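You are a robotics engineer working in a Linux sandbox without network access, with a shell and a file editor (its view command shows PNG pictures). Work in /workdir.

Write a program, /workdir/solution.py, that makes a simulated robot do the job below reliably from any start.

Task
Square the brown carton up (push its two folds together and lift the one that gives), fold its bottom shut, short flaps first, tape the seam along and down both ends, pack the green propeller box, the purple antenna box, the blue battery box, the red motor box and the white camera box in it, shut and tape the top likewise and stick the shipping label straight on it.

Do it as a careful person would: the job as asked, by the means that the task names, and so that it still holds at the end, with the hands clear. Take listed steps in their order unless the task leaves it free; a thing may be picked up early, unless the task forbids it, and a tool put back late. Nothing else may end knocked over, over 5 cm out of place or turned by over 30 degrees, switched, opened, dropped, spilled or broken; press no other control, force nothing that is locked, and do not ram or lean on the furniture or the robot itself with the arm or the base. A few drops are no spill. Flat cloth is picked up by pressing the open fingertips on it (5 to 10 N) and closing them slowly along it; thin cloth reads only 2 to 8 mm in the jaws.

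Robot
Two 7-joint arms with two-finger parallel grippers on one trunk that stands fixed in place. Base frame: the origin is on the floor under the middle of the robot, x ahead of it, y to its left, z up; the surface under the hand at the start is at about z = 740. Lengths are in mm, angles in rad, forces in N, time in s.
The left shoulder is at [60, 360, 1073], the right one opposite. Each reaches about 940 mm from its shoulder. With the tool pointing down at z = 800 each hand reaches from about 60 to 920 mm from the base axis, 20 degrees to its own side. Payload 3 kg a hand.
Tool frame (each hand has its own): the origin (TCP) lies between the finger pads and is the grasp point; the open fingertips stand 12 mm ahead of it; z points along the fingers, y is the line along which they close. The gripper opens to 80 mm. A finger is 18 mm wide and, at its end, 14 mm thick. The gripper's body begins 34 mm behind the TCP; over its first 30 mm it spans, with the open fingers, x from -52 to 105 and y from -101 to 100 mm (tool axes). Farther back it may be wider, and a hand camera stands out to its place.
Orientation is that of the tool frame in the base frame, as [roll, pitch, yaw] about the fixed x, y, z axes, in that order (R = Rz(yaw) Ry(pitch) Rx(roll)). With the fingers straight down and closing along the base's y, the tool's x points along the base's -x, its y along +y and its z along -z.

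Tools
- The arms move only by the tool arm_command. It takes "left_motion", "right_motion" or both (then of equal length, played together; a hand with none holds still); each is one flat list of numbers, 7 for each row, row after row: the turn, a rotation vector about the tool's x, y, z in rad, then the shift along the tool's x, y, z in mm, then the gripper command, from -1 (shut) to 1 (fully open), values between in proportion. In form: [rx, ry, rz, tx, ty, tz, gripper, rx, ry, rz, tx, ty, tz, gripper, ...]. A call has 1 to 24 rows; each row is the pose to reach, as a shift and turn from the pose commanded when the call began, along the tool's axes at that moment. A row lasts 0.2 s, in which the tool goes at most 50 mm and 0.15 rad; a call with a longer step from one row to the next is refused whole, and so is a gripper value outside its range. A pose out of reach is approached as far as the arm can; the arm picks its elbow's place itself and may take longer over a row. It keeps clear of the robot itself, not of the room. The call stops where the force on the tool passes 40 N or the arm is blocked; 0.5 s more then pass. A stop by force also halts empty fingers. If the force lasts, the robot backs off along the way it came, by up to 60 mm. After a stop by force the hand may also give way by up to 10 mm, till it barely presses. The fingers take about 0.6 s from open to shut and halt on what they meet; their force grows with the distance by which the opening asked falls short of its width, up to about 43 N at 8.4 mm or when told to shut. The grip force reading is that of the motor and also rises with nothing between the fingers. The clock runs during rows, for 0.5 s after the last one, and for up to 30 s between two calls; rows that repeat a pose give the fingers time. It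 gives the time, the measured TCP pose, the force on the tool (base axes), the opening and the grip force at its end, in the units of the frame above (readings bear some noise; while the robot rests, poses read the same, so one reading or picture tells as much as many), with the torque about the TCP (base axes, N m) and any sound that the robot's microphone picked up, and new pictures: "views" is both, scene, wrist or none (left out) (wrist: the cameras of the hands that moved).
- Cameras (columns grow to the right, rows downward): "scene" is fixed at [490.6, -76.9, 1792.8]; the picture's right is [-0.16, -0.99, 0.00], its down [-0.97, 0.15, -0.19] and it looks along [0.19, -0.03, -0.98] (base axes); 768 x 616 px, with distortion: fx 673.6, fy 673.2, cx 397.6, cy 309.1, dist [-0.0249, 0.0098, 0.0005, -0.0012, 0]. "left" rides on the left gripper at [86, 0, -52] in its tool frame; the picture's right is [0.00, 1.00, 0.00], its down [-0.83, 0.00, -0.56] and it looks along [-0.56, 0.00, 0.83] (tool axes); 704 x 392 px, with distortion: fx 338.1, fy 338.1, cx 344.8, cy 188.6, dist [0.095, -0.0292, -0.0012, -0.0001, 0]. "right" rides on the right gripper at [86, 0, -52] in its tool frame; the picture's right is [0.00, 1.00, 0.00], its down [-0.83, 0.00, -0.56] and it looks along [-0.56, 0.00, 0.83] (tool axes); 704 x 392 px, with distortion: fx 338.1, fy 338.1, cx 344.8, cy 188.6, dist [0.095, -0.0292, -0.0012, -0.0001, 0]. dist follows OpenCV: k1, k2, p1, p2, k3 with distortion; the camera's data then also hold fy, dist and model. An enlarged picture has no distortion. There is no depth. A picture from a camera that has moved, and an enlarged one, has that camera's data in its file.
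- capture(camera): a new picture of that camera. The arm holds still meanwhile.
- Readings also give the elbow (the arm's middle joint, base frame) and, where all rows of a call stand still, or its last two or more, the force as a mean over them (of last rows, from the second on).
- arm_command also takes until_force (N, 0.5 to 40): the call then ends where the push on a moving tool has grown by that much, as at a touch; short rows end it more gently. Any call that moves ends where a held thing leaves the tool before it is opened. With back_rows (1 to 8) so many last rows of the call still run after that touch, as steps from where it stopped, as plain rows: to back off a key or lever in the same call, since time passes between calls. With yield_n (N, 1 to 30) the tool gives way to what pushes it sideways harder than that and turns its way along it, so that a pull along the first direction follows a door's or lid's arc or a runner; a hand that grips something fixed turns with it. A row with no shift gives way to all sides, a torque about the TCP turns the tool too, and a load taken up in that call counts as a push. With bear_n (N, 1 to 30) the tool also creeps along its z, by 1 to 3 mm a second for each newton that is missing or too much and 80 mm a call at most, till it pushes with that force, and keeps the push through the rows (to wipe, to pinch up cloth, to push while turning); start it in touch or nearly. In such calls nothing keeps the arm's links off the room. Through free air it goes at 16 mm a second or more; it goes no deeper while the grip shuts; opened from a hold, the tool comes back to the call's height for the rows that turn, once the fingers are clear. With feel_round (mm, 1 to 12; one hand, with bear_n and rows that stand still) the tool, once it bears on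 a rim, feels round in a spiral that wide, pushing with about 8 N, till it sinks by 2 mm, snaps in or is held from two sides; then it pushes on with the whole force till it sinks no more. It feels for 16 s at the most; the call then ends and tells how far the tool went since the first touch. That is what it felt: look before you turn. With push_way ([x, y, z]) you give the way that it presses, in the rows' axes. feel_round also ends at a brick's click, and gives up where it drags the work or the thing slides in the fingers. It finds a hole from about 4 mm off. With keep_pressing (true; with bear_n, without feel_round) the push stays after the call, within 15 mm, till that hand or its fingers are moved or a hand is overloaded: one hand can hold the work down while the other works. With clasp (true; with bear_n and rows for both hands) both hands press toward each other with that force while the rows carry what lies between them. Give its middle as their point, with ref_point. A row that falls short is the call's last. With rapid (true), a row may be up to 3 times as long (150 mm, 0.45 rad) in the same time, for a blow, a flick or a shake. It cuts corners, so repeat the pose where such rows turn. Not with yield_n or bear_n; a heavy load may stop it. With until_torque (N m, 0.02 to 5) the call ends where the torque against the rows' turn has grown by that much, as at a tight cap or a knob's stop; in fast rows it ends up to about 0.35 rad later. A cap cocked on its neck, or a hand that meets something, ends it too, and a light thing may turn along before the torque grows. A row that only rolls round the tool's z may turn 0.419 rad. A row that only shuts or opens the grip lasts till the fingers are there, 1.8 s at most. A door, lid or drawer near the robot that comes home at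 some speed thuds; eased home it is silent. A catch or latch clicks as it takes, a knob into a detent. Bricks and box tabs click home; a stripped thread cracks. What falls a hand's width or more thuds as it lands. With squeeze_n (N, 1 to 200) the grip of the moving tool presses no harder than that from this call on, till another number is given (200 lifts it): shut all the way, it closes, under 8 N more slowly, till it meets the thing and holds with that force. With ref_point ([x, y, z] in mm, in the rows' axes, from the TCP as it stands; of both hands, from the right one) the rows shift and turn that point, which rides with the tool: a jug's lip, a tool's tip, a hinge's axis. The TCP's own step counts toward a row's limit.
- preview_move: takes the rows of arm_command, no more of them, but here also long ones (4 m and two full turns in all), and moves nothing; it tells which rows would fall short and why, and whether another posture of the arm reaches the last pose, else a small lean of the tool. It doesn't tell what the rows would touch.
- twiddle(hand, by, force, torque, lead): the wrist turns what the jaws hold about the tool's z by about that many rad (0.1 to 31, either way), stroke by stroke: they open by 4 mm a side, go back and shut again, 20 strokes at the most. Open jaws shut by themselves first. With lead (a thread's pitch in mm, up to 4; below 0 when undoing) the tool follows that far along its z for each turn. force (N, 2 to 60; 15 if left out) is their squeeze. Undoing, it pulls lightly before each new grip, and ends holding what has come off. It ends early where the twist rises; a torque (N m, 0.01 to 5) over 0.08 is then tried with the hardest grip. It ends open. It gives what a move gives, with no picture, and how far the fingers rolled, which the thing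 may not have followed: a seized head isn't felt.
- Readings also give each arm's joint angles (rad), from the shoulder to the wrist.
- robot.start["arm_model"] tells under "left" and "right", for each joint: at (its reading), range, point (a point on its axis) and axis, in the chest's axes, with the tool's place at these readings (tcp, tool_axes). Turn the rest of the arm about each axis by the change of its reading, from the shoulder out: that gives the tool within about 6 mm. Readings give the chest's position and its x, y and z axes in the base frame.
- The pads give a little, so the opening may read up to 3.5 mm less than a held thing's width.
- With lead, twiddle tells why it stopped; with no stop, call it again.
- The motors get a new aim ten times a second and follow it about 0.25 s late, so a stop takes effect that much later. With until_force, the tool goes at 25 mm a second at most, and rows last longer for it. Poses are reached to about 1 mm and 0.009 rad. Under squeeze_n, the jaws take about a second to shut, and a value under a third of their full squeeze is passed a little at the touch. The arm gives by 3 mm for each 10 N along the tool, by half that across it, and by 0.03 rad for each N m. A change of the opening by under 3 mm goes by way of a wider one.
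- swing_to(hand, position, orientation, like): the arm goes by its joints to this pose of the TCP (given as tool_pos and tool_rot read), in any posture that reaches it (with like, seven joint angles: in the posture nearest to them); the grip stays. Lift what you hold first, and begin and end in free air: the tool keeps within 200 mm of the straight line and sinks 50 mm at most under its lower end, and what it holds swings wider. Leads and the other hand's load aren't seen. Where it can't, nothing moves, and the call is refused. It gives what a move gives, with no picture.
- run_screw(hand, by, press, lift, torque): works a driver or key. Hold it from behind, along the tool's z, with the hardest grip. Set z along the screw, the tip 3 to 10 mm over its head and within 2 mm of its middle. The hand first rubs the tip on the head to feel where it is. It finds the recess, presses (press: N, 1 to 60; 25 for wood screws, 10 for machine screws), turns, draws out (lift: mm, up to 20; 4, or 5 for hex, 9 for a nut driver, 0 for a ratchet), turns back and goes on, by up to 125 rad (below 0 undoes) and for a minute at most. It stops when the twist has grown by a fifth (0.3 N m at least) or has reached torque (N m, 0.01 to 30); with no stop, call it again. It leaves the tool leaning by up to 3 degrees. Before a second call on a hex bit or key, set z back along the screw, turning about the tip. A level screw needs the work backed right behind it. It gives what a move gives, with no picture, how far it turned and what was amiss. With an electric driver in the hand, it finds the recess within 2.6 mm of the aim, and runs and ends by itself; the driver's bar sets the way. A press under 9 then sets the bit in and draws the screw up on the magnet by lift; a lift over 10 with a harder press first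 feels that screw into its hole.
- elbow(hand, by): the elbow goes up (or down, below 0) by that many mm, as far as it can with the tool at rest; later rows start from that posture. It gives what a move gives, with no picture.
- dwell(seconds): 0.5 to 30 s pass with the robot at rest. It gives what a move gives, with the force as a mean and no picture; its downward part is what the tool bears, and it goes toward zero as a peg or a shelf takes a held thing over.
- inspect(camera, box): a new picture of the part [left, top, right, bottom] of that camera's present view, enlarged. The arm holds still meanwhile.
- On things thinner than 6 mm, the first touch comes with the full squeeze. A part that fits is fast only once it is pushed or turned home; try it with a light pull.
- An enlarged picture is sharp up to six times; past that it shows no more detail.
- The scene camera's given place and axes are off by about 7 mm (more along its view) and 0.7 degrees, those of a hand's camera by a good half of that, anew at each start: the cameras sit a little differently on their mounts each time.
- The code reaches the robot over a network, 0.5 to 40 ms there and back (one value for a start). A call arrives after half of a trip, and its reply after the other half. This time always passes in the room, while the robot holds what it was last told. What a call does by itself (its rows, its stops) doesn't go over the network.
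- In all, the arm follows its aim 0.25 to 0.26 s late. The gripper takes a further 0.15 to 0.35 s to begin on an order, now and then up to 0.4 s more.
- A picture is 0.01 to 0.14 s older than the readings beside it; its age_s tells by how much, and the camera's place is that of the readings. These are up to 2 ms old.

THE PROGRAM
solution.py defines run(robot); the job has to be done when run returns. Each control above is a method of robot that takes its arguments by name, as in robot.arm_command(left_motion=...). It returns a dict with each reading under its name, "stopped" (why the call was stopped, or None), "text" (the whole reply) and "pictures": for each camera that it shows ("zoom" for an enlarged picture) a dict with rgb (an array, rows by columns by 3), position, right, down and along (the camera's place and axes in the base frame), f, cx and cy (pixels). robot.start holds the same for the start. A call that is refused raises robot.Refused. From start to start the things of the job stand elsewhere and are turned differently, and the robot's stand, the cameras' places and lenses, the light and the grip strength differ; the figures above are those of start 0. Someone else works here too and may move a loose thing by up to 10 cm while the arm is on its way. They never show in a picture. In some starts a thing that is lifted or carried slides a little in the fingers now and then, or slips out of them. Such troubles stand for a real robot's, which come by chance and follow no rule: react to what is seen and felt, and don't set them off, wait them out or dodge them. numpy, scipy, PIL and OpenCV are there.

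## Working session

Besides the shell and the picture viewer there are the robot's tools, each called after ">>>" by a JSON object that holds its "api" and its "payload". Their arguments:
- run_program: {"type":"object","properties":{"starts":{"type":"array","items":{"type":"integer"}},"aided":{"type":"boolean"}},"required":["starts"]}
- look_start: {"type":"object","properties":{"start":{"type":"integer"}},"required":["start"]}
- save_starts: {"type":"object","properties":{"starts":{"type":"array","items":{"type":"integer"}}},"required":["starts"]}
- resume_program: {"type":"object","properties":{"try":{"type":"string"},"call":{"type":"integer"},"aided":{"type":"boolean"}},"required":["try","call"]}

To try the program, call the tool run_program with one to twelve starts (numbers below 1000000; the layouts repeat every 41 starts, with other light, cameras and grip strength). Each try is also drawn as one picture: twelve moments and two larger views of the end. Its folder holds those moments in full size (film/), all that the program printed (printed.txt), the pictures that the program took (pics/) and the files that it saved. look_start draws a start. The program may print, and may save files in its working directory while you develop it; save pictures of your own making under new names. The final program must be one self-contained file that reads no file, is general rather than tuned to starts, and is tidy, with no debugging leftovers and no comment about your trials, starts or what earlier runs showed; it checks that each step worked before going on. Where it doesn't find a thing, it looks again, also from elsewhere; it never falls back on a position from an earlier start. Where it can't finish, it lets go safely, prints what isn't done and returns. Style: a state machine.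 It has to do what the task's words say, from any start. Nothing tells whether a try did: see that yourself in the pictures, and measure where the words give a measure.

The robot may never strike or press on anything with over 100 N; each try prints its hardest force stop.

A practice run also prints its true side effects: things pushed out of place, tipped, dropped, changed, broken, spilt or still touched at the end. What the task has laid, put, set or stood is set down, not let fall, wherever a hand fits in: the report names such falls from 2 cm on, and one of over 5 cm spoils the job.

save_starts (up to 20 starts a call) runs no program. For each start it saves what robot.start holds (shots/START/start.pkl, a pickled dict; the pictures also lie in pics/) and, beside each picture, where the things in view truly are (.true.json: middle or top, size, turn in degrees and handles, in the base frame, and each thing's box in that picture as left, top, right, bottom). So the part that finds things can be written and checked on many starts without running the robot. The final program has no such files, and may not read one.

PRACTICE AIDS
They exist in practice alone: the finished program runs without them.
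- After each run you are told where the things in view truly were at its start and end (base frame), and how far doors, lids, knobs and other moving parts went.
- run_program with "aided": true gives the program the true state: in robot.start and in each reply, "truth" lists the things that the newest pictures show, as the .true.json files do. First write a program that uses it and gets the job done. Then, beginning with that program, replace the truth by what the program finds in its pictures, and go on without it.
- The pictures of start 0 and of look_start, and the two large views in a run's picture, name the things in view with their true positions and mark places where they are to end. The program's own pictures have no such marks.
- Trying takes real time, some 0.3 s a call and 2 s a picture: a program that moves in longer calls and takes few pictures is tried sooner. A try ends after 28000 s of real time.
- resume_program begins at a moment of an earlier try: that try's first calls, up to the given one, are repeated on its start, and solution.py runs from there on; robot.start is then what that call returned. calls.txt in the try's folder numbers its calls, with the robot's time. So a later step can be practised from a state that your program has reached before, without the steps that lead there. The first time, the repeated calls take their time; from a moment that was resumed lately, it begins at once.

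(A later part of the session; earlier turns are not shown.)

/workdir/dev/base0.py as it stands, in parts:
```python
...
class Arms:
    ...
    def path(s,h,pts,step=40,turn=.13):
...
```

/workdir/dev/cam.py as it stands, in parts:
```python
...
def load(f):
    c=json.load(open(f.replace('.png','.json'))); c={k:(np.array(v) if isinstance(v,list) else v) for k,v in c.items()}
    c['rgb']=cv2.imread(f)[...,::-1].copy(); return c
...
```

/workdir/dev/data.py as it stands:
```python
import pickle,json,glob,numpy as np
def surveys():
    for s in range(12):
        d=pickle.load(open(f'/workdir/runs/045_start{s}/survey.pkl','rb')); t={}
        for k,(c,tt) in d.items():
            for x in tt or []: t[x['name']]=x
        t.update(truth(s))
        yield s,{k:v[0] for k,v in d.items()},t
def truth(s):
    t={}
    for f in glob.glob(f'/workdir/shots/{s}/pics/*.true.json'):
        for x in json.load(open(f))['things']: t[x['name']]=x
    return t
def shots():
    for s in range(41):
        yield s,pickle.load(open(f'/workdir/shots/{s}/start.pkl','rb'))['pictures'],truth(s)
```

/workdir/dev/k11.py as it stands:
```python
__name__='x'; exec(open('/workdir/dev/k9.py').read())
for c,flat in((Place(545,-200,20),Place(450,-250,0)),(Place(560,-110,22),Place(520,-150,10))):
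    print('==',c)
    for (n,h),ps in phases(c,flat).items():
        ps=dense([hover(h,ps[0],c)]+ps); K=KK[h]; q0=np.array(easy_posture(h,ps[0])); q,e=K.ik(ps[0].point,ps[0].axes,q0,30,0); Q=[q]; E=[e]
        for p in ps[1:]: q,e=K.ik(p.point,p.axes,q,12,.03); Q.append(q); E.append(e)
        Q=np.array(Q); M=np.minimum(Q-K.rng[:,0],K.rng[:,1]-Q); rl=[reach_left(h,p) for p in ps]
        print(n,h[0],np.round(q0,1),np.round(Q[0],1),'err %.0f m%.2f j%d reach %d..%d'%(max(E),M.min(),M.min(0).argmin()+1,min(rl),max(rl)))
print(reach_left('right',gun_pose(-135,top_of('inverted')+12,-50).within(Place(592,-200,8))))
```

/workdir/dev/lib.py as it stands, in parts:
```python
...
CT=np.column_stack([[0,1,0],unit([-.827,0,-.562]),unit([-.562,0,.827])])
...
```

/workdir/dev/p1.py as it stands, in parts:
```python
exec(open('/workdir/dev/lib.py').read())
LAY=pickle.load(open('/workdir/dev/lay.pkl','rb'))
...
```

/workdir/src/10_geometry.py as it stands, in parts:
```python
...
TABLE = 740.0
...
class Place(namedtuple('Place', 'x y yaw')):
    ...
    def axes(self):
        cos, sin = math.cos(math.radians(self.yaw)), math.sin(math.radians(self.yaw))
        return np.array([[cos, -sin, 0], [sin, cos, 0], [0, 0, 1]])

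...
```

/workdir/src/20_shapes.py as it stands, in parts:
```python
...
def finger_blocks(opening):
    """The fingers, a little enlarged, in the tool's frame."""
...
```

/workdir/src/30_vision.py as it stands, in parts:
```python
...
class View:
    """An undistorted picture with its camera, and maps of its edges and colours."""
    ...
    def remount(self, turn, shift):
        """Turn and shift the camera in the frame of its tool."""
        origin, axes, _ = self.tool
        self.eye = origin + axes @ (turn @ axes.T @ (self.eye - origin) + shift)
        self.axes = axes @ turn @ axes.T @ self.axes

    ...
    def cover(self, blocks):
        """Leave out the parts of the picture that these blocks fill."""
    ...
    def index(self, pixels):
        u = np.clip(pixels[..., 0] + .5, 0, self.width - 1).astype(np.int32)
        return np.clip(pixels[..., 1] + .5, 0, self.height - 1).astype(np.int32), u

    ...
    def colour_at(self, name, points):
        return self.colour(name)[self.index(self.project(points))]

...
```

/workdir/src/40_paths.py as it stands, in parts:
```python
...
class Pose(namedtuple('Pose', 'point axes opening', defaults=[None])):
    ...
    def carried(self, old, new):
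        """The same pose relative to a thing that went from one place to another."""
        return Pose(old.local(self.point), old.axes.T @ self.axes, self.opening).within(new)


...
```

View /workdir/runs/047_start10/film.png

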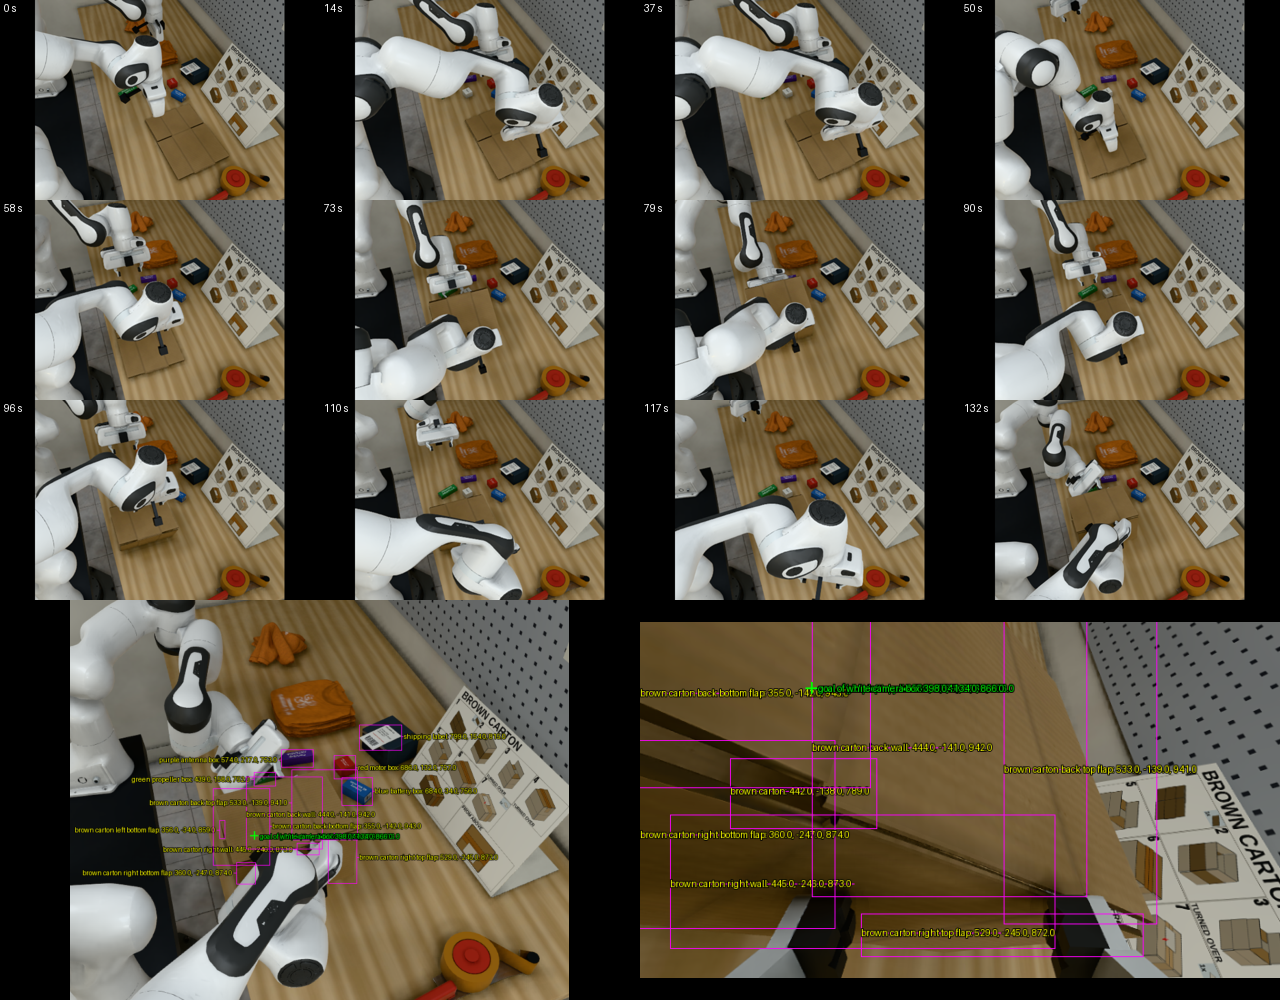

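```bash
cd /workdir; cat dev/kin.py | head -60; python - <<'E'
import pickle
d=pickle.load(open('/workdir/shots/3/start.pkl','rb'))
m=d['arm_model']['left']; print([j['range'] for j in m['joints']] if 'joints' in m else m)
E
cat > dev/jl.py <<'E'
import sys,re,numpy as np
lo=np.array([-2.9,-1.83,-2.9,.12,-2.87,-1.48,-3.8]); 
for run in sys.argv[1:]:
    for l in open(f'/workdir/runs/{run}/log.txt'):
        for h,p,q in re.findall(r'\| ([LR]) (\[[^]]*\]).*?q(\[[^]]*\])',l):
            q=eval(q)
            if q[3]>=2.8 or q[5]<-.3 or abs(q[2])>1.3 or abs(q[4])>2.3: print(run[-7:],l.split()[0],l.split()[2].split(':')[0],h,[round(x) for x in eval(p)],*q)
E
python dev/jl.py 047_start21 047_start3 047_start10 | awk 'NR%2==1'
```

```text
import numpy as np,pickle
exec(open('/workdir/dev/base0.py').read())
M=pickle.load(open('/workdir/shots/0/start.pkl','rb'))['arm_model']
def rod(a,t):
    K=np.array([[0,-a[2],a[1]],[a[2],0,-a[0]],[-a[1],a[0],0]]); return np.eye(3)+np.sin(t)*K+(1-np.cos(t))*K@K
class K:
    def __init__(s,h):
        m=M[h]; s.at=np.array(m['at']); s.rng=np.array(m['range']); s.pt=np.array(m['point'])+[0,0,1073]; s.ax=np.array([unit(a) for a in m['axis']]); s.tcp=np.array(m['tcp'])+[0,0,1073]; s.R=np.array(m['tool_axes']).T
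        s.mid=s.rng.mean(1); s.half=np.diff(s.rng)[:,0]/2
    def fk(s,q):
        R=np.eye(3);t=np.zeros(3);P=[];A=[]
        for i in range(7):
            P.append(R@s.pt[i]+t);A.append(R@s.ax[i]); r=rod(s.ax[i],q[i]-s.at[i]); t=t+R@(s.pt[i]-r@s.pt[i]); R=R@r
        return R@s.tcp+t,R@s.R,np.array(P),np.array(A)
    def ik(s,p,R,q,n=40,null=.05):
        q=np.array(q,float)
        for k in range(n):
            t,Q,P,A=s.fk(q); e=np.r_[(p-t)/300,Rot.from_matrix(R@Q.T).as_rotvec()]
            J=np.vstack([np.cross(A,t-P).T/300,A.T]); Ji=J.T@np.linalg.inv(J@J.T+1e-3*np.eye(6))
            u=(q-s.mid)/s.half; g=-null*(u**7*3+u*.1)
            d=Ji@e+(np.eye(7)-Ji@J)@g*(k<n-3); d*=min(1,.3/np.abs(d).max())
            q=np.clip(q+d,s.rng[:,0],s.rng[:,1])
        t,Q,P,A=s.fk(q); return q,np.linalg.norm(p-t)+100*np.linalg.norm(Rot.from_matrix(R@Q.T).as_rotvec())
    def margin(s,q): return np.minimum(q-s.rng[:,0],s.rng[:,1]-q).min()
    def plan(s,poses,tries=25,top=3,seed=0):
        rg=np.random.default_rng(seed); res=[]
        for k in range(tries):
            q=s.at if k==0 else s.mid+s.half*rg.uniform(-.7,.7,7)
            q,e=s.ik(*poses[0][:2],q,60)
            if e>1: continue
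            Qs=[q]
            for w in poses[1:]:
                q,e=s.ik(*w[:2],q,10,.03)
                if e>3: break
                Qs.append(q)
            else:
                el=min(s.fk(q)[2][3][2] for q in Qs)
                if el>950: res.append((min(s.margin(q) for q in Qs),el,min(s.fk(q)[2][4][2] for q in Qs),Qs))
        res.sort(key=lambda r:-r[0]); out=[]
        for r in res:
            if all(np.abs(r[3][0]-o[3][0]).max()>.6 for o in out): out.append(r)
        for r in out[:top]: print('  margin %.2f elbowz %d wristz %d'%r[:3],r[3][0],'->',r[3][len(r[3])//2],'->',r[3][-1])
        if not out: print('  none')
        return out
KK={h:K(h) for h in('left','right')}
{'at': [0.17523, 0.10559, 0.08412, 1.95774, -0.00995, 1.07861, 0.26372], 'range': [[-2.86234, 2.86234], [-1.72788, 1.72788], [-2.86234, 2.86234], [0.10472, 3.03687], [-2.86234, 2.86234], [-0.57596, 3.12414], [-3.64774, 2.07694]], 'point': [[60.0, 360.0, 0.0], [60.0, 360.0, 0.0], [92.8, 354.2, 314.2], [172.1, 333.1, 305.6], [536.7, 235.6, 196.8], [536.7, 235.6, 196.8], [621.6, 212.6, 89.8]], 'axis': [[0.0, 0.0, -1.0], [0.1744, 0.9847, 0.0], [-0.1038, 0.0184, -0.9944], [0.256, 0.9666, -0.0088], [-0.8509, 0.2296, 0.4726], [0.2605, 0.9655, 0.0], [0.0, 0.0, 1.0]], 'slides': [False, False, False, False, False, False, False], 'tcp': [621.6, 212.6, -10.2], 'tool_axes': [[-1.0, -0.0001, 0.0], [-0.0001, 1.0, 0.0], [0.0, 0.0, -1.0]]}
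start21 89 square R [442, -447, 779] 1.9 -0.5 -2.4 2.6 -0.7 0.3 -1.4
start21 91 square R [445, -440, 760] 2.0 -0.5 -2.5 2.6 -0.8 0.3 -1.3
start21 93 square R [443, -382, 869] 1.3 -0.7 -1.7 2.7 -0.4 0.6 -1.6
start21 95 square R [444, -291, 904] 1.3 -0.7 -1.5 2.8 -0.3 0.5 -1.4
start21 102 stand R [441, -392, 977] 0.9 -0.6 -1.5 2.7 0.8 1.0 -0.0
start21 103 stand R [443, -362, 860] 1.4 -0.8 -2.0 2.6 0.8 0.8 -0.2
start21 104 stand R [443, -347, 860] 1.4 -0.8 -2.0 2.7 0.8 0.7 -0.3
start21 105 stand R [445, -335, 859] 1.4 -0.8 -2.0 2.7 0.8 0.7 -0.3
start21 107 stand R [584, -294, 869] 2.4 -1.0 -2.4 1.6 0.3 1.7 1.6
start21 109 assess L [456, -24, 1111] -1.3 0.5 2.1 2.4 1.7 0.4 1.6
start21 110 assess L [492, 54, 1085] -1.4 0.5 1.9 2.4 1.2 0.7 1.0
start21 113 fold_shorts L [491, 56, 1110] -1.5 0.5 2.0 2.4 1.1 0.7 1.1
start21 114 fold_shorts L [417, -35, 1038] -1.5 0.1 2.4 2.2 -0.0 0.9 1.3
start21 115 fold_shorts L [410, -32, 969] -1.5 -0.1 2.4 2.3 0.1 0.7 1.2
start21 116 fold_shorts L [445, -94, 902] -1.6 -0.4 2.5 2.2 0.7 0.5 0.8
start21 117 fold_shorts L [434, -69, 1034] -1.3 -0.1 2.2 2.1 0.1 0.9 1.2
start21 119 fold_shorts L [491, -29, 1160] -1.3 0.1 2.0 2.0 0.1 1.1 -0.9
start21 122 turn R [567, -171, 1036] 2.0 -0.4 -1.6 2.1 -0.5 1.1 -1.3
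start21 124 turn R [566, -175, 1005] 2.1 -0.4 -1.6 2.2 -0.5 1.0 -1.3
start21 126 turn R [564, -176, 982] 2.1 -0.5 -1.7 2.2 -0.6 1.0 -1.3
_start3 14 survey R [387, -366, 1046] -0.1 -0.7 0.1 2.8 0.0 1.1 -0.1
_start3 33 clear L [356, 186, 794] 0.2 0.2 0.2 2.9 -0.3 0.1 0.7
_start3 35 clear L [357, 187, 773] 0.3 0.2 0.1 2.8 -0.4 0.1 0.8
_start3 37 clear L [355, 184, 862] 0.1 -0.1 0.4 2.9 0.2 0.4 0.4
_start3 49 clear L [405, 310, 792] 0.3 0.2 -0.1 2.9 0.1 0.1 -2.3
_start3 51 clear L [406, 310, 769] 0.2 0.3 -0.0 2.8 0.2 0.0 -2.3
_start3 53 clear L [406, 310, 861] 0.3 -0.1 -0.2 2.9 -0.1 0.4 -2.2
_start3 97 assess L [460, -39, 1109] -1.2 0.4 2.0 2.4 1.8 0.4 1.6
_start3 101 fold_shorts L [489, 38, 1111] -1.4 0.5 2.0 2.4 1.2 0.6 1.1
_start3 103 fold_shorts L [410, -52, 970] -1.5 -0.1 2.4 2.3 0.2 0.7 1.2
_start3 105 fold_shorts L [428, -84, 1038] -1.3 -0.1 2.2 2.1 0.2 0.9 1.2
_start3 107 fold_shorts L [488, -46, 1157] -1.3 0.1 2.0 1.9 0.2 1.1 -0.9
_start3 118 turn L [490, -42, 1156] -1.3 0.1 2.0 1.9 0.2 1.1 -0.9
start10 40 square R [444, -360, 764] 2.3 -0.4 -2.6 2.7 -0.7 0.2 -1.1
start10 42 square R [443, -355, 759] 2.3 -0.5 -2.6 2.7 -0.7 0.2 -1.1
start10 44 square R [443, -223, 903] 1.6 -0.7 -1.6 2.8 -0.3 0.4 -1.2
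start10 47 square L [441, 94, 879] -0.9 0.5 1.4 2.7 0.7 0.1 -1.8
start10 49 assess L [441, 78, 1087] -1.9 0.4 2.5 2.4 0.0 0.9 -0.9
start10 55 assess L [442, 158, 1040] -2.0 0.5 2.2 2.7 1.2 0.9 0.9
start10 60 let_go L [443, 181, 1032] -2.1 0.5 2.1 2.7 1.1 1.0 0.9
start10 63 let_go L [442, 181, 1110] -2.2 0.6 2.3 2.7 1.0 1.0 1.1
start10 65 assess L [442, 77, 1086] -1.7 0.5 2.3 2.4 -0.2 0.9 -0.8
start10 68 stand R [443, -323, 970] 1.1 -1.0 -1.5 2.8 0.5 0.6 0.2
start10 69 stand R [441, -293, 860] 1.4 -1.1 -1.9 2.8 0.5 0.4 -0.1
start10 70 stand R [442, -281, 860] 1.4 -1.1 -1.9 2.8 0.5 0.4 -0.1
start10 71 stand R [445, -269, 860] 1.4 -1.2 -1.9 2.8 0.6 0.3 -0.1
start10 72 stand R [444, -263, 932] 1.3 -1.1 -1.7 2.8 0.6 0.4 0.1
```

```bash
cd /workdir; cat > dev/q.sh <<'E'
#!/bin/bash
# q.sh run from to : positions and joints
awk -v a=$2 -v b=$3 '$1 ~ /^[0-9]+$/ && $1>=a && $1<=b && $3!="capture"' runs/$1/log.txt | sed -E 's/, /,/g; s/ F\[[^]]*\] o[0-9.]+//g; s/(\[[-0-9]+)\.[0-9],([-0-9]+)\.[0-9],([-0-9]+)\.[0-9]\] q/\1,\2,\3] /g; s/ t[0-9]+ +([a-z_]+)[^ ]*/ \1/' | cut -c1-160
E
chmod +x dev/q.sh; dev/q.sh 047_start21 98 110; dev/q.sh 047_start3 86 97; grep -n 'def \|^[A-Z]' dev/k11.py | head; grep -n -B1 -A14 'def stand' dev/base0.py | cut -c1-200
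```

```text
98 assess | L [443,6,1039] [-0.1,-0.2,0.8,2.4,1.0,0.7,-1.6] | R [445,-390,1039] [0.9,-0.9,-1.1,2.6,-0.3,1.1,-1.5]
99 assess | L [445,-2,1088] [-0.2,-0.2,0.9,2.2,0.5,1.0,-1.2] | R [443,-356,1086] [0.9,-0.8,-0.9,2.5,-0.3,1.2,-1.3]
102 stand | L [437,-25,969] [-0.1,0.1,0.7,2.5,2.3,0.9,-0.4] | R [440,-392,976] [0.9,-0.6,-1.5,2.7,0.8,1.0,-0.0]
103 stand | L [443,-54,864] [-0.0,0.5,0.7,2.4,2.4,0.8,-0.8] | R [442,-361,860] [1.4,-0.8,-2.0,2.6,0.8,0.8,-0.2]
104 stand | L [438,-67,859] [0.0,0.5,0.7,2.4,2.4,0.8,-0.8] | R [443,-347,860] [1.4,-0.8,-2.0,2.7,0.8,0.7,-0.3]
105 stand | L [438,-79,859] [0.0,0.5,0.7,2.3,2.4,0.8,-0.8] | R [445,-335,858] [1.4,-0.8,-2.0,2.7,0.8,0.7,-0.3]
106 stand | L [481,-69,873] [-0.3,0.7,0.9,2.2,2.0,0.6,0.9] | R [583,-294,872] [2.4,-1.0,-2.4,1.6,0.3,1.7,1.6]
107 stand | L [481,-70,867] [-0.3,0.8,0.9,2.2,2.0,0.6,0.9] | R [584,-294,868] [2.4,-1.0,-2.4,1.6,0.3,1.7,1.6]
108 stand | L [456,-24,894] [-0.4,0.6,1.0,2.4,2.0,0.7,0.9] | R [603,-337,894] [2.4,-1.1,-2.4,1.4,0.2,1.8,1.7]
109 assess | L [455,-24,1111] [-1.3,0.5,2.1,2.4,1.7,0.4,1.6] | R [605,-337,1109] [2.3,-0.8,-2.3,1.4,0.5,2.1,1.9]
110 assess | L [491,54,1084] [-1.4,0.5,1.9,2.4,1.2,0.7,1.0] | R [489,-454,1082] [1.5,-0.1,-2.1,2.2,0.8,1.7,0.8]
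86 assess | L [446,108,1039] [-0.4,-0.4,0.8,2.5,1.1,1.0,-1.9] | R [441,-292,1040] [-0.4,-0.5,0.4,2.6,0.8,1.2,-2.0]
87 assess | L [443,91,1087] [-0.5,-0.5,0.9,2.4,0.8,1.1,-1.5] | R [442,-257,1086] [-0.4,-0.6,0.5,2.5,0.6,1.2,-1.8]
90 stand | L [438,69,969] [-0.4,-0.1,0.8,2.7,2.1,1.1,-0.3] | R [438,-299,970] [-0.6,-0.1,0.3,2.7,1.4,1.4,-0.3]
91 stand | L [440,35,858] [-0.3,0.4,0.7,2.5,2.2,0.9,-0.8] | R [437,-270,857] [-0.6,0.3,0.4,2.7,1.5,1.2,-0.6]
92 stand | L [440,24,860] [-0.3,0.5,0.8,2.5,2.2,0.9,-0.8] | R [439,-257,861] [-0.6,0.3,0.4,2.7,1.6,1.2,-0.6]
93 stand | L [439,12,861] [-0.3,0.5,0.8,2.5,2.2,0.8,-0.8] | R [442,-241,864] [-0.6,0.3,0.4,2.7,1.6,1.2,-0.6]
94 stand | L [478,-85,876] [-0.3,0.8,0.9,2.2,2.1,0.6,0.9] | R [584,-306,880] [-0.4,0.9,0.3,1.5,0.6,1.8,1.4]
95 stand | L [479,-85,868] [-0.2,0.8,0.9,2.2,2.1,0.6,0.9] | R [585,-307,871] [-0.4,0.9,0.3,1.5,0.6,1.8,1.4]
96 stand | L [458,-40,900] [-0.4,0.6,1.0,2.3,2.1,0.6,0.9] | R [605,-352,900] [-0.4,0.9,0.3,1.4,0.5,2.0,1.4]
97 assess | L [460,-38,1109] [-1.2,0.4,2.0,2.4,1.8,0.4,1.6] | R [605,-351,1112] [-0.5,0.6,0.3,1.3,0.7,2.2,1.7]
```

```bash
cd /workdir; grep -l 'def sq' dev/*.py; grep -n -A32 'def sq' dev/base0.py | cut -c1-210 | head -70; grep -n 'lw=\|left wall' runs/00[5-9]*/printed.txt runs/01[0-9]*/printed.txt | cut -c1-150 | head -20
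```

```text
runs/005_start0/printed.txt:1:<class 'list'> [{'name': 'brown carton', 'centre': [650.0, -162.0, 742.0], 'size': [210.0, 101.0, 4.0], 'yaw': -128.0, '
runs/008_start21/printed.txt:24:SNAP   [c [461.0, -188.0, 742.0] y-90 t0] bw=178 bbf=0.4 lw=2 fbf=0.2 btf=0 ftf=0.1 lbf=0 ltf=0
runs/008_start21/printed.txt:31:SNAP   [c [461.0, -183.0, 742.0] y-90 t0] lw=2 bw=178 ltf=0 lbf=0 bbf=0.4 ftf=0.1 fbf=0.2 btf=0
runs/008_start21/printed.txt:35:SNAP   [c [461.0, -183.0, 742.0] y-90 t0] lw=2 bw=178 ltf=0 lbf=0 ftf=0.1 fbf=0.2 bbf=0.4 btf=0
runs/008_start21/printed.txt:40:SNAP   [c [461.0, -183.0, 742.0] y-90 t0] lw=2 ltf=0 lbf=0 bw=178 ftf=0.1 fbf=0.2 bbf=0.4 btf=0
runs/008_start21/printed.txt:43:SNAP   [c [461.0, -183.0, 742.0] y-90 t0] lw=2 ltf=0 lbf=0 bw=178 ftf=0.1 fbf=0.2 bbf=0.4 btf=0
runs/009_start21/printed.txt:13:SNAP   [c [460.0, -178.0, 742.0] y-90 t0] lw=2 ltf=0 bw=178 lbf=0 ftf=0.1 fbf=0.1 bbf=0.4 btf=0
runs/009_start21/printed.txt:18:SNAP   [c [460.0, -179.0, 742.0] y-90 t0] lw=2 ltf=0 lbf=0 bw=178 ftf=0.1 fbf=0.1 bbf=0.4 btf=0
runs/009_start21/printed.txt:21:SNAP   [c [460.0, -179.0, 742.0] y-90 t0] lw=2 ltf=0 lbf=0 bw=178 ftf=0.1 fbf=0.1 bbf=0.4 btf=0
runs/010_start21/printed.txt:14:SNAP   [c [461.0, -175.0, 749.0] y-90 t4] lw=2 rw=2 bw=178 ltf=0 rbf=-0 lbf=0 rtf=-0 ftf=0.1 bbf=0.4
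runs/010_start21/printed.txt:20:SNAP   [c [462.0, -163.0, 742.0] y-90 t0] lw=2 ltf=0 lbf=0 rw=2 bw=178 ftf=0 fbf=0.1 rbf=-0.1 rtf=0.1
runs/010_start21/printed.txt:23:SNAP   [c [462.0, -163.0, 742.0] y-90 t0] lw=2 ltf=0 lbf=0 bw=178 ftf=0 fbf=0.1 rw=2 bbf=0.5 btf=0.3
runs/011_start21/printed.txt:8:SNAP   [c [462.0, -182.0, 743.0] y-90 t1] lw=3.4 rw=3.4 bw=176.6 ltf=0 rbf=0 lbf=0 rtf=-0 ftf=0.1
runs/011_start21/printed.txt:10:SNAP   [c [462.0, -182.0, 743.0] y-90 t1] lw=4.3 rw=4.3 bw=175.7 ltf=0 rbf=0 lbf=0 rtf=-0 ftf=0.1
runs/011_start21/printed.txt:12:SNAP   [c [462.0, -182.0, 743.0] y-90 t1] lw=5 rw=5 bw=175 ltf=0 rbf=0 lbf=0 rtf=-0 ftf=0.1
runs/011_start21/printed.txt:14:SNAP   [c [462.0, -182.0, 743.0] y-90 t1] lw=5 rw=5 bw=175 ltf=0 rbf=0 lbf=0 rtf=-0 ftf=0.1
runs/011_start21/printed.txt:16:SNAP   [c [462.0, -182.0, 743.0] y-90 t1] lw=5.4 rw=5.4 bw=174.6 ltf=0 rbf=0 lbf=0 rtf=-0 ftf=0.1
runs/011_start21/printed.txt:18:SNAP   [c [462.0, -182.0, 743.0] y-90 t1] lw=5.6 rw=5.6 bw=174.4 ltf=0 rbf=0 lbf=0 rtf=-0 ftf=0.1
runs/011_start21/printed.txt:20:SNAP   [c [462.0, -182.0, 743.0] y-90 t1] lw=5.6 rw=5.6 bw=174.4 ltf=0 rbf=0 lbf=0 rtf=-0 ftf=0.1
runs/011_start21/printed.txt:22:SNAP   [c [462.0, -182.0, 743.0] y-90 t1] lw=5.6 rw=5.6 bw=174.4 ltf=0 rbf=0 lbf=0 rtf=-0 ftf=0.1
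```

```bash
cd /workdir; grep -n 'def ' dev/base0.py | cut -c1-90 | tr '\n' ';'; echo; for r in 012 013 014 015; do echo $r; grep -o 'lw=[0-9.]*' runs/${r}_start21/printed.txt | tr '\n' ' '; echo; done; diff <(cat dev/base0.py) runs/013_start21/solution.py | grep '^>' | tail -32 | cut -c1-220
```

```text
4:def unit(v):;6:def frame(z,x):;8:def rot(axis,deg): return Rot.from_rotvec(unit(axis)*np.radians(deg)).as_matrix();12:    def __init__(s,robot):;15:    def pose(s,h):;17:    def force(s,h): return np.array(s.last[h+'_contact_force']);18:    def path(s,h,pts,step=40,turn=.13):;28:    def play(s,rows,views='none',**kw):;48:    def go(s,h,*pts,step=40,turn=.13,keep=False,**kw):;51:    def both(s,l,r,step=40,turn=.13,keep=False,**kw):;54:    def swing(s,h,p,R,like=None):;58:    def show(s,tag=''):;61:    def look(s,h,eye,target,upv):;66:def things(rep):;69:def T(rep):;71:def snap(robot,cam='scene',tag='',keys=()):;78:def tip(p,R,x=0,y=0,z=12):;80:def Fs(A,tag="",hs=("left","right")):;84:def side(h,a,psi=0):;86:def carry(A,c0,az0,c1,az1,half,psi0=0,psi1=0,lift=15,a=68):;87:    def P(h,c,gap,psi,az,op=60):;90:    def to(seq,**kw): A.both([P('left',*q) for q in seq],[P('right',*q) for q in seq],*;98:def gunpose(roller,d,m,grip=-50):;101:def tapes(t):;104:def ccentre(t):;106:def yawop(A,c0,c1,top,reach=76.8,lift=6):;107:    def P(c,a,z,op): W=rot(Z,a); return c+W@[-reach,0,0]+Z*z,W@RR,op;113:def longs(A,c,W,hz):;114:    def P(h,th,r,off=0,up=0,a=65):;118:    def to(seq,**kw):;124:def getgun(A,gc,yaw):;131:def centre(t):;135:def tape(A,c,W,top,held=False):;137:    def H(z,op=80,s=80): return tip(c+d*s+Z*z,W@DOWN)+(op,);139:    def G(*seq,**kw):;155:    def bear(s,m,b,want,k):;163:    def H2(z,out=0): return tip(c+W@[10,55+out,z],W@side('left',65),-9)+(50,);179:def putgun(A,gc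,yaw):;184:def flippose(h,c,gap,W,psi,op=60):;187:def flip(A,c0,W0,c1,W1,sg):;189:    def to(seq,**kw): A.both([flippose('left',*q) for q in seq],[flippose('right',*q) ;197:def flappose(h,c,W,hz,th,r,a,inner,off=0,op=6):;201:def openlongs(A,c,W,far=150):;202:    def to(seq,**kw):;210:def packone(A,name,xy,yaw,c,W,px,py,e,beta):;225:def topshorts(A,c,W,hz=840,a=22):;226:    def P(h,i,z,roll=15):;229:    def to(seq,**kw):;236:def raiselongs(A,c,W,hz=844):;237:    def to(seq,**kw):;244:def shift(A,c0,W0,c1,W1):;246:    def to(seq,**kw): A.both([flippose('left',*q) for q in seq],[flippose('right',*q) ;252:def shift(A,c0,W0,c1,W1):;254:    def to(seq,**kw): A.both([flippose('left',*q) for q in seq],[flippose('right',*q) ;259:def hand(az,beta=0): return rot(Z,az)@rot(Y,beta)@DOWN;260:def azof(R): return np.degrees(np.arctan2(R[1,1],R[0,1]))-90;261:def turnto(A,p,az,beta=0,op=None):;264:def stage(A,name,xy,az,xy1,az1):;269:def pack2(A,name,xy,az,px,py,paz,beta,over=13,e=0):;
012
lw=2 lw=2 lw=2 lw=2 lw=2 lw=2 
013
lw=6.5 lw=11.5 lw=2 lw=5.4 lw=10.5 lw=2 lw=2 lw=10.2 lw=2 lw=2 lw=2 lw=2 lw=5.2 lw=10.3 lw=2 lw=2 lw=2 lw=2 lw=2.1 lw=3.4 lw=2 
014
lw=11.2 lw=28.8 lw=58.4 lw=79.5 lw=55.8 lw=55.8 
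015
lw=24.6 lw=24.6 lw=24.6 
> def snap(robot,cam='scene',tag='',keys=('c','tape','gun')):
>         elif n=='c' or 'tape' in n or 'label' in n and 'label' in keys: s+=' [%s %s y%g t%s]'%(n,v.get('centre'),v.get('yaw'),v.get('tilt'))
> def run(robot):
>     A=Arms(robot); RR=rot(Z,90)@DOWN
>     c=np.array([461,-183,740.])
>     for tl,hl,tr,hr,D in ((8,3.6,8,9,12),(8,3.6,8,7,12),(8,3.6,8,5,12),(8,2.6,8,10.5,12),(8,5.5,8,9,12),(0,1,0,1,12),(8,3.6,8,9,7)):
>         lf=c+[0,105,0]; rf=c+[0,-255,0]
>         RL=rot(X,-tl)@RR; RQ=rot(X,tr)@RR
>         A.both([tip(lf+[0,6,hl+5],RL,9)],[tip(rf+[0,-6,hr+5],RQ,-9)])
>         A.both([tip(lf+[0,3,hl],RL,9)],[tip(rf+[0,-3,hr],RQ,-9)])
>         A.both([tip(lf+[0,2,hl],RL,9)],[tip(rf+[0,-2,hr],RQ,-9)])
>         p=A.cmd['right'][0]; q=A.cmd['left'][0]
>         A.both([(q+[0,-D,0],None)],[(p+[0,D,0],None)],keep=True,step=3)
>         print('==',tl,hl,tr,hr,D,'edges',A.pose('left')[0]+A.pose('left')[1]@[9,0,12],A.pose('right')[0]+A.pose('right')[1]@[-9,0,12],A.force('right'))
>         A.go('right',(p+[0,D,8],None),keep=True,step=2); snap(robot,tag=str(A.force('right')))
>         A.go('right',(p+[0,D+1,20],None),keep=True,step=3); t=snap(robot,tag=str(A.force('right')))
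>         A.go('right',(p+[0,D,0],None),keep=True,step=5)
>         A.both([(q+[0,4,0],None)],[(p+[0,-4,0],None)],keep=True,step=5)
>         t=snap(robot); c=np.array(t['c']['centre']); c[2]=740
```

```bash
cd /workdir; for r in 016 017 018; do echo $r; grep -o 'lw=[0-9.]*' runs/${r}_start21/printed.txt | tr '\n' ' '; echo; done; sed -n '/^def run/,$p' runs/016_start21/solution.py | cut -c1-200 | head -40; cut -c1-170 runs/016_start21/printed.txt | head -24
```

```text
016
lw=16.8 lw=60.8 lw=90.6 lw=122 lw=135 lw=113.1 lw=101.8 lw=93 lw=75.3 
017
lw=133.1 lw=133.3 lw=113.5 lw=113.3 lw=107.1 lw=79.9 lw=78.9 lw=78.9 
018
lw=89.2 lw=90 lw=89.6 lw=90.1 lw=89.9 
def run(robot):
    A=Arms(robot)
    c=np.array([461,-183,740.]); hl,hr,D=4,8.5,11
    lf=c+[0,105,0]; rf=c+[0,-255,0]
    RL=rot(X,-8)@RR; RQ=rot(X,8)@RR
    A.both([tip(lf+[0,6,hl+5],RL,9)+(50,)],[tip(rf+[0,-6,hr+5],RQ,-9)+(50,)])
    A.both([tip(lf+[0,3,hl],RL,9)],[tip(rf+[0,-3,hr],RQ,-9)])
    A.both([tip(lf+[0,2,hl],RL,9)],[tip(rf+[0,-2,hr],RQ,-9)])
    def to(seq):
        P=[folds(c,th,lv,np.interp(th,[8,25,40],[9,2,0])) for th,lv in seq]
        A.both([p[0] for p in P],[p[1] for p in P],keep=True,step=12,turn=.08); Fs(A,str(seq[-1])); snap(robot)
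    to([(2,0),(2,0),(5,0),(8,0),(11,0),(15,0)])
    to([(t,min(1,(t-15)/30)) for t in range(20,61,5)])
    to([(t,1) for t in range(65,91,5)])
    to([(t,1) for t in range(95,121,5)])
    to([(t,1) for t in range(125,136,5)])
    to([(t,1) for t in range(130,109,-5)])
    to([(105,.8),(105,.6),(100,.4),(100,.3)])
    to([(95,.2),(90,.2),(85,.1)])
    p=A.cmd['right'][0];q=A.cmd['left'][0]
    A.both([(q+[0,25,10],None),(q+[0,45,100],None)],[(p+[0,-50,20],None),(p+[0,-100,50],None)],step=10); snap(robot)
(15, 0) t=15.4 L [461.8 -67.1 753.8] F[ 1.2 13.9  0.3] T[ 0.14 -0.02  0.42] o50.6 R [ 462.5 -441.5  797.5] F[ -1.4 -12.5   2.8] T[-0.12  0.03  0.39] o50.2 
SNAP   [c [459.0, -183.0, 742.0] y-88 t0] lw=16.8 ltf=0 bw=163.2 lbf=0 ftf=0.1 bbf=0.4 btf=0 fbf=0.1
(60, 1) t=18.5 L [461.1 -83.2 842. ] F[ 0.6  2.4 -0.2] T[0.   0.05 0.1 ] o50.2 R [ 463.7 -423.8  841.9] F[-0.5 -2.9 -0.6] T[-0.01  0.    0.09] o49.9 
SNAP   [c [459.0, -192.0, 789.0] y-87 t24] lw=60.8 ltf=0 bw=119.2 lbf=0 bbf=0.4 ftf=0.1 btf=0 fbf=0.1
(90, 1) t=20.3 L [ 460.8 -102.6  872.5] F[ 0.8  1.7 -0.2] T[0.01 0.01 0.08] o50.2 R [ 463.2 -390.5  877.1] F[-0.2 -0.8 -0.4] T[0.02 0.   0.07] o49.9 
SNAP   [c [459.0, -204.0, 807.0] y-87 t35] lw=90.6 ltf=0 bw=89.4 lbf=0 bbf=0.4 ftf=0.1 btf=0 fbf=0.1
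(120, 1) t=22.1 L [ 460.8 -122.   889.4] F[ 0.   1.  -0.7] T[-0.01  0.04  0.07] o50.2 R [ 462.6 -338.3  900.1] F[-0.8 -0.6 -0.7] T[-0.01 -0.03  0.  ] o49.9 
SNAP   [c [459.0, -214.0, 818.0] y-87 t44] lw=122 ltf=0 bw=58 rbf=-0 lbf=0 bbf=0.4 ftf=0.1 btf=0 fbf=0.1
(135, 1) t=23.5 L [ 462.2 -123.3  890.3] F[ 2.5  6.7 -0.4] T[0.01 0.01 0.26] o50.4 R [ 462.8 -305.6  904.6] F[-3.7 -7.8  0.4] T[-0.05  0.    0.28] o50.4 
SNAP   [c [459.0, -213.0, 820.0] y-87 t45] lw=135 bw=45 ltf=0 rbf=-0 lbf=0 ftf=0.1 bbf=0.4 btf=0 fbf=0.1
(110, 1) t=25.3 L [ 460.1 -116.4  885.2] F[ 0.4  1.5 -0.6] T[0.   0.01 0.05] o50.1 R [ 463.4 -356.7  894.2] F[-0.2 -1.3 -0.8] T[-0.05 -0.03  0.06] o50.1 
SNAP   [c [459.0, -213.0, 813.0] y-86 t42] lw=113.1 ltf=0 bw=66.9 rbf=-0 lbf=0 bbf=0.4 ftf=0.1 btf=0 fbf=0.1
(100, 0.3) t=28.1 L [457.6 -68.1 783.3] F[-0.3  0.9 -1.1] T[0.02 0.01 0.03] o50.1 R [ 462.7 -307.4  904.4] F[-0.2 -1.8 -0.3] T[-0.03 -0.01  0.03] o50.1 
SNAP   [c [459.0, -189.0, 765.0] y-86 t12] lw=101.8 rw=101.8 ltf=0 rbf=-0 bw=78.2 rtf=-0 lbf=0 ftf=0.1 bbf=0.4
(85, 0.1) t=30.0 L [460.2 -70.  767.5] F[-3.7 -7.2 33.8] T[1.89 0.16 0.12] o50.1 R [ 461.9 -322.3  902.1] F[-0.2  0.3  0.5] T[-0.01  0.03 -0.01] o50.1 
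SNAP   [c [458.0, -192.0, 755.0] y-87 t7] lw=93 rw=93 ltf=0 rbf=-0 bw=87 rtf=-0 lbf=0 ftf=0.1 bbf=0.4
STOP stopped in row 3 (left hand): the force on the tool passed its limit at 42 
SNAP   [c [458.0, -190.0, 742.0] y-87 t0] lw=75.3 rw=75.3 ltf=0 bw=104.7 lbf=0 rbf=-0 rtf=-0 bbf=0.4 btf=0
```

```bash
cd /workdir; ls runs/047_start21/pics | head -8; head -c 600 runs/047_start21/pics/$(ls runs/047_start21/pics | grep json | sed -n 4p); echo; head -5 runs/047_start21/calls.txt | cut -c1-150; cat dev/mk.py
```

```text
000_left.json
000_left.png
000_right.json
000_right.png
000_scene.json
000_scene.png
001_left.json
001_left.png
{"position": [473.5, 152.2, 1118.8], "right": [0.0, 1.0, -0.0009], "down": [0.8269, 0.0005, 0.5623], "along": [0.5623, -0.0008, -0.8269], "f": 338.1, "cx": 344.8, "cy": 188.6, "fy": 338.1, "dist": [0.095, -0.0292, -0.0012, -0.0001, 0], "model": "radial", "age_s": 0.13}
1 0.1 s capture
2 0.9 s capture
3 3.2 s arm_command
4 7.1 s arm_command
5 7.2 s capture
import sys,cv2,numpy as np
# usage: mk.py out cols scale files...
out,cols,sc=sys.argv[1],int(sys.argv[2]),float(sys.argv[3])
ims=[cv2.imread(f) for f in sys.argv[4:]]
H=max(i.shape[0] for i in ims);W=max(i.shape[1] for i in ims)
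ims2=[]
for i,f in zip(ims,sys.argv[4:]):
    j=np.zeros((H,W,3),np.uint8);j[:i.shape[0],:i.shape[1]]=i
    cv2.putText(j,f.split('/')[-1][:-4],(5,22),0,.7,(0,255,255),2);ims2.append(j)
while len(ims2)%cols: ims2.append(np.zeros((H,W,3),np.uint8))
m=np.vstack([np.hstack(ims2[k:k+cols]) for k in range(0,len(ims2),cols)])
cv2.imwrite(out,cv2.resize(m,None,fx=sc,fy=sc,interpolation=cv2.INTER_AREA))
```

```bash
cd /workdir; ls runs/047_start21/pics | grep png | head -14 | tr '\n' ' '; cat > dev/rv.py <<'E'
"""views of a logged run: RV('047_start21')[call] -> View with .truth, .carton"""
exec(open('/workdir/dev/lib.py').read())
class RV:
    def __init__(s,run):
        s.d='/workdir/runs/'+run; s.T=[json.loads(l) for l in open(s.d+'/truth.jsonl')]
        s.files=sorted(f for f in glob.glob(s.d+'/pics/*.png') if not os.path.basename(f).startswith('000'))
        s.calls=[t[0] for t in s.T]
    def file(s,call): return s.files[s.calls.index(call)]
    def __getitem__(s,call):
        i=s.calls.index(call); n,h,tr,st=s.T[i]; f=s.files[i]; assert h in f
        p=json.load(open(f[:-4]+'.json')); p['rgb']=cv2.imread(f)[...,::-1].copy()
        v=View(p); R=v.axes@CT.T; o=v.eye-R@[86.42,-.08,-51.85]; v.tool=o,R,st['open'][h]
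        last=s.T[-1][3]; v.remount(*map(np.array,last['mounts'][h])); v.wood=np.array(last['wood'][h])
        v.cover([b.carried(o,R) for b in finger_blocks(v.tool[2])]); v.truth={t['name']:t for t in tr}; v.carton=st['carton']; v.hand=h
        return v
E
cat > /tmp/a.py <<'E'
exec(open('/workdir/dev/rv.py').read())
for run in ('047_start21','047_start3','047_start10'):
    r=RV(run); print(r.calls[:8]); xs=np.arange(100,400,12)
    points=np.array([[(x, y, TABLE) for y in range(-600, 400, 20)] for x in xs], float)
    for c in r.calls[2:6]: print(c,(r[c].colour_at('brown',points).mean(1)*100).astype(int))
r=RV('047_start21'); os.system('python /workdir/dev/mk.py /tmp/m.png 2 .7 '+' '.join(r.file(c) for c in r.calls[2:6]))
E
python /tmp/a.py
```

```text
000_left.png 000_right.png 000_scene.png 001_left.png 002_right.png 006_left.png 007_right.png 009_left.png 010_right.png 013_left.png 014_right.png 017_left.png 018_right.png 021_left.png [1, 2, 5, 6, 8, 9, 11, 12]
5 [26 24 24 23 24 36 51 53 52 31 27 33 51 52 53 56 57 60 60 64 66 64 62 62 60]
6 [17 18 18 19 19 19 40 44 42 26 27 26 38 48 45 33 47 45 35 39 42 59 65 55 49]
8 [30 28 27 26 24 37 57 60 58 24 23 22 56 59 57 57 63 59 63 65 68 67 64 62 59]
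9 [16 16 16 16 16 16 58 55 60 28 28 29 40 30 37 41 30 43 36 33 34 35 50 55 53]
[1, 2, 5, 6, 8, 9, 11, 12]
5 [28 28 27 30 30 26 51 48 51 34 27 27 51 51 51 51 53 54 59 63 70 70 68 68 70]
6 [18 19 19 19 19 19 41 42 40 24 22 24 49 52 54 54 58 59 59 69 71 71 71 69 67]
8 [31 30 29 27 25 23 59 61 60 27 20 21 57 58 59 60 62 65 67 76 78 79 78 78 77]
9 [18 17 16 16 15 15 61 60 58 27 27 25 59 52 56 62 58 64 66 75 77 76 77 79 78]
[1, 2, 5, 6, 8, 9, 11, 12]
5 [28 28 28 28 27 28 54 47 51 35 32 33 33 31 29 31 56 59 60 70 70 70 72 69 66]
6 [17 18 18 18 19 19 28 29 26 22 22 24 25 25 25 24 43 53 63 50 58 62 50 51 59]
8 [34 33 31 29 27 27 58 55 49 27 26 25 26 26 25 22 64 67 69 76 78 78 76 75 70]
9 [17 16 16 16 16 16 29 31 23 28 27 27 26 26 24 24 45 41 54 55 54 61 59 50 46]
```

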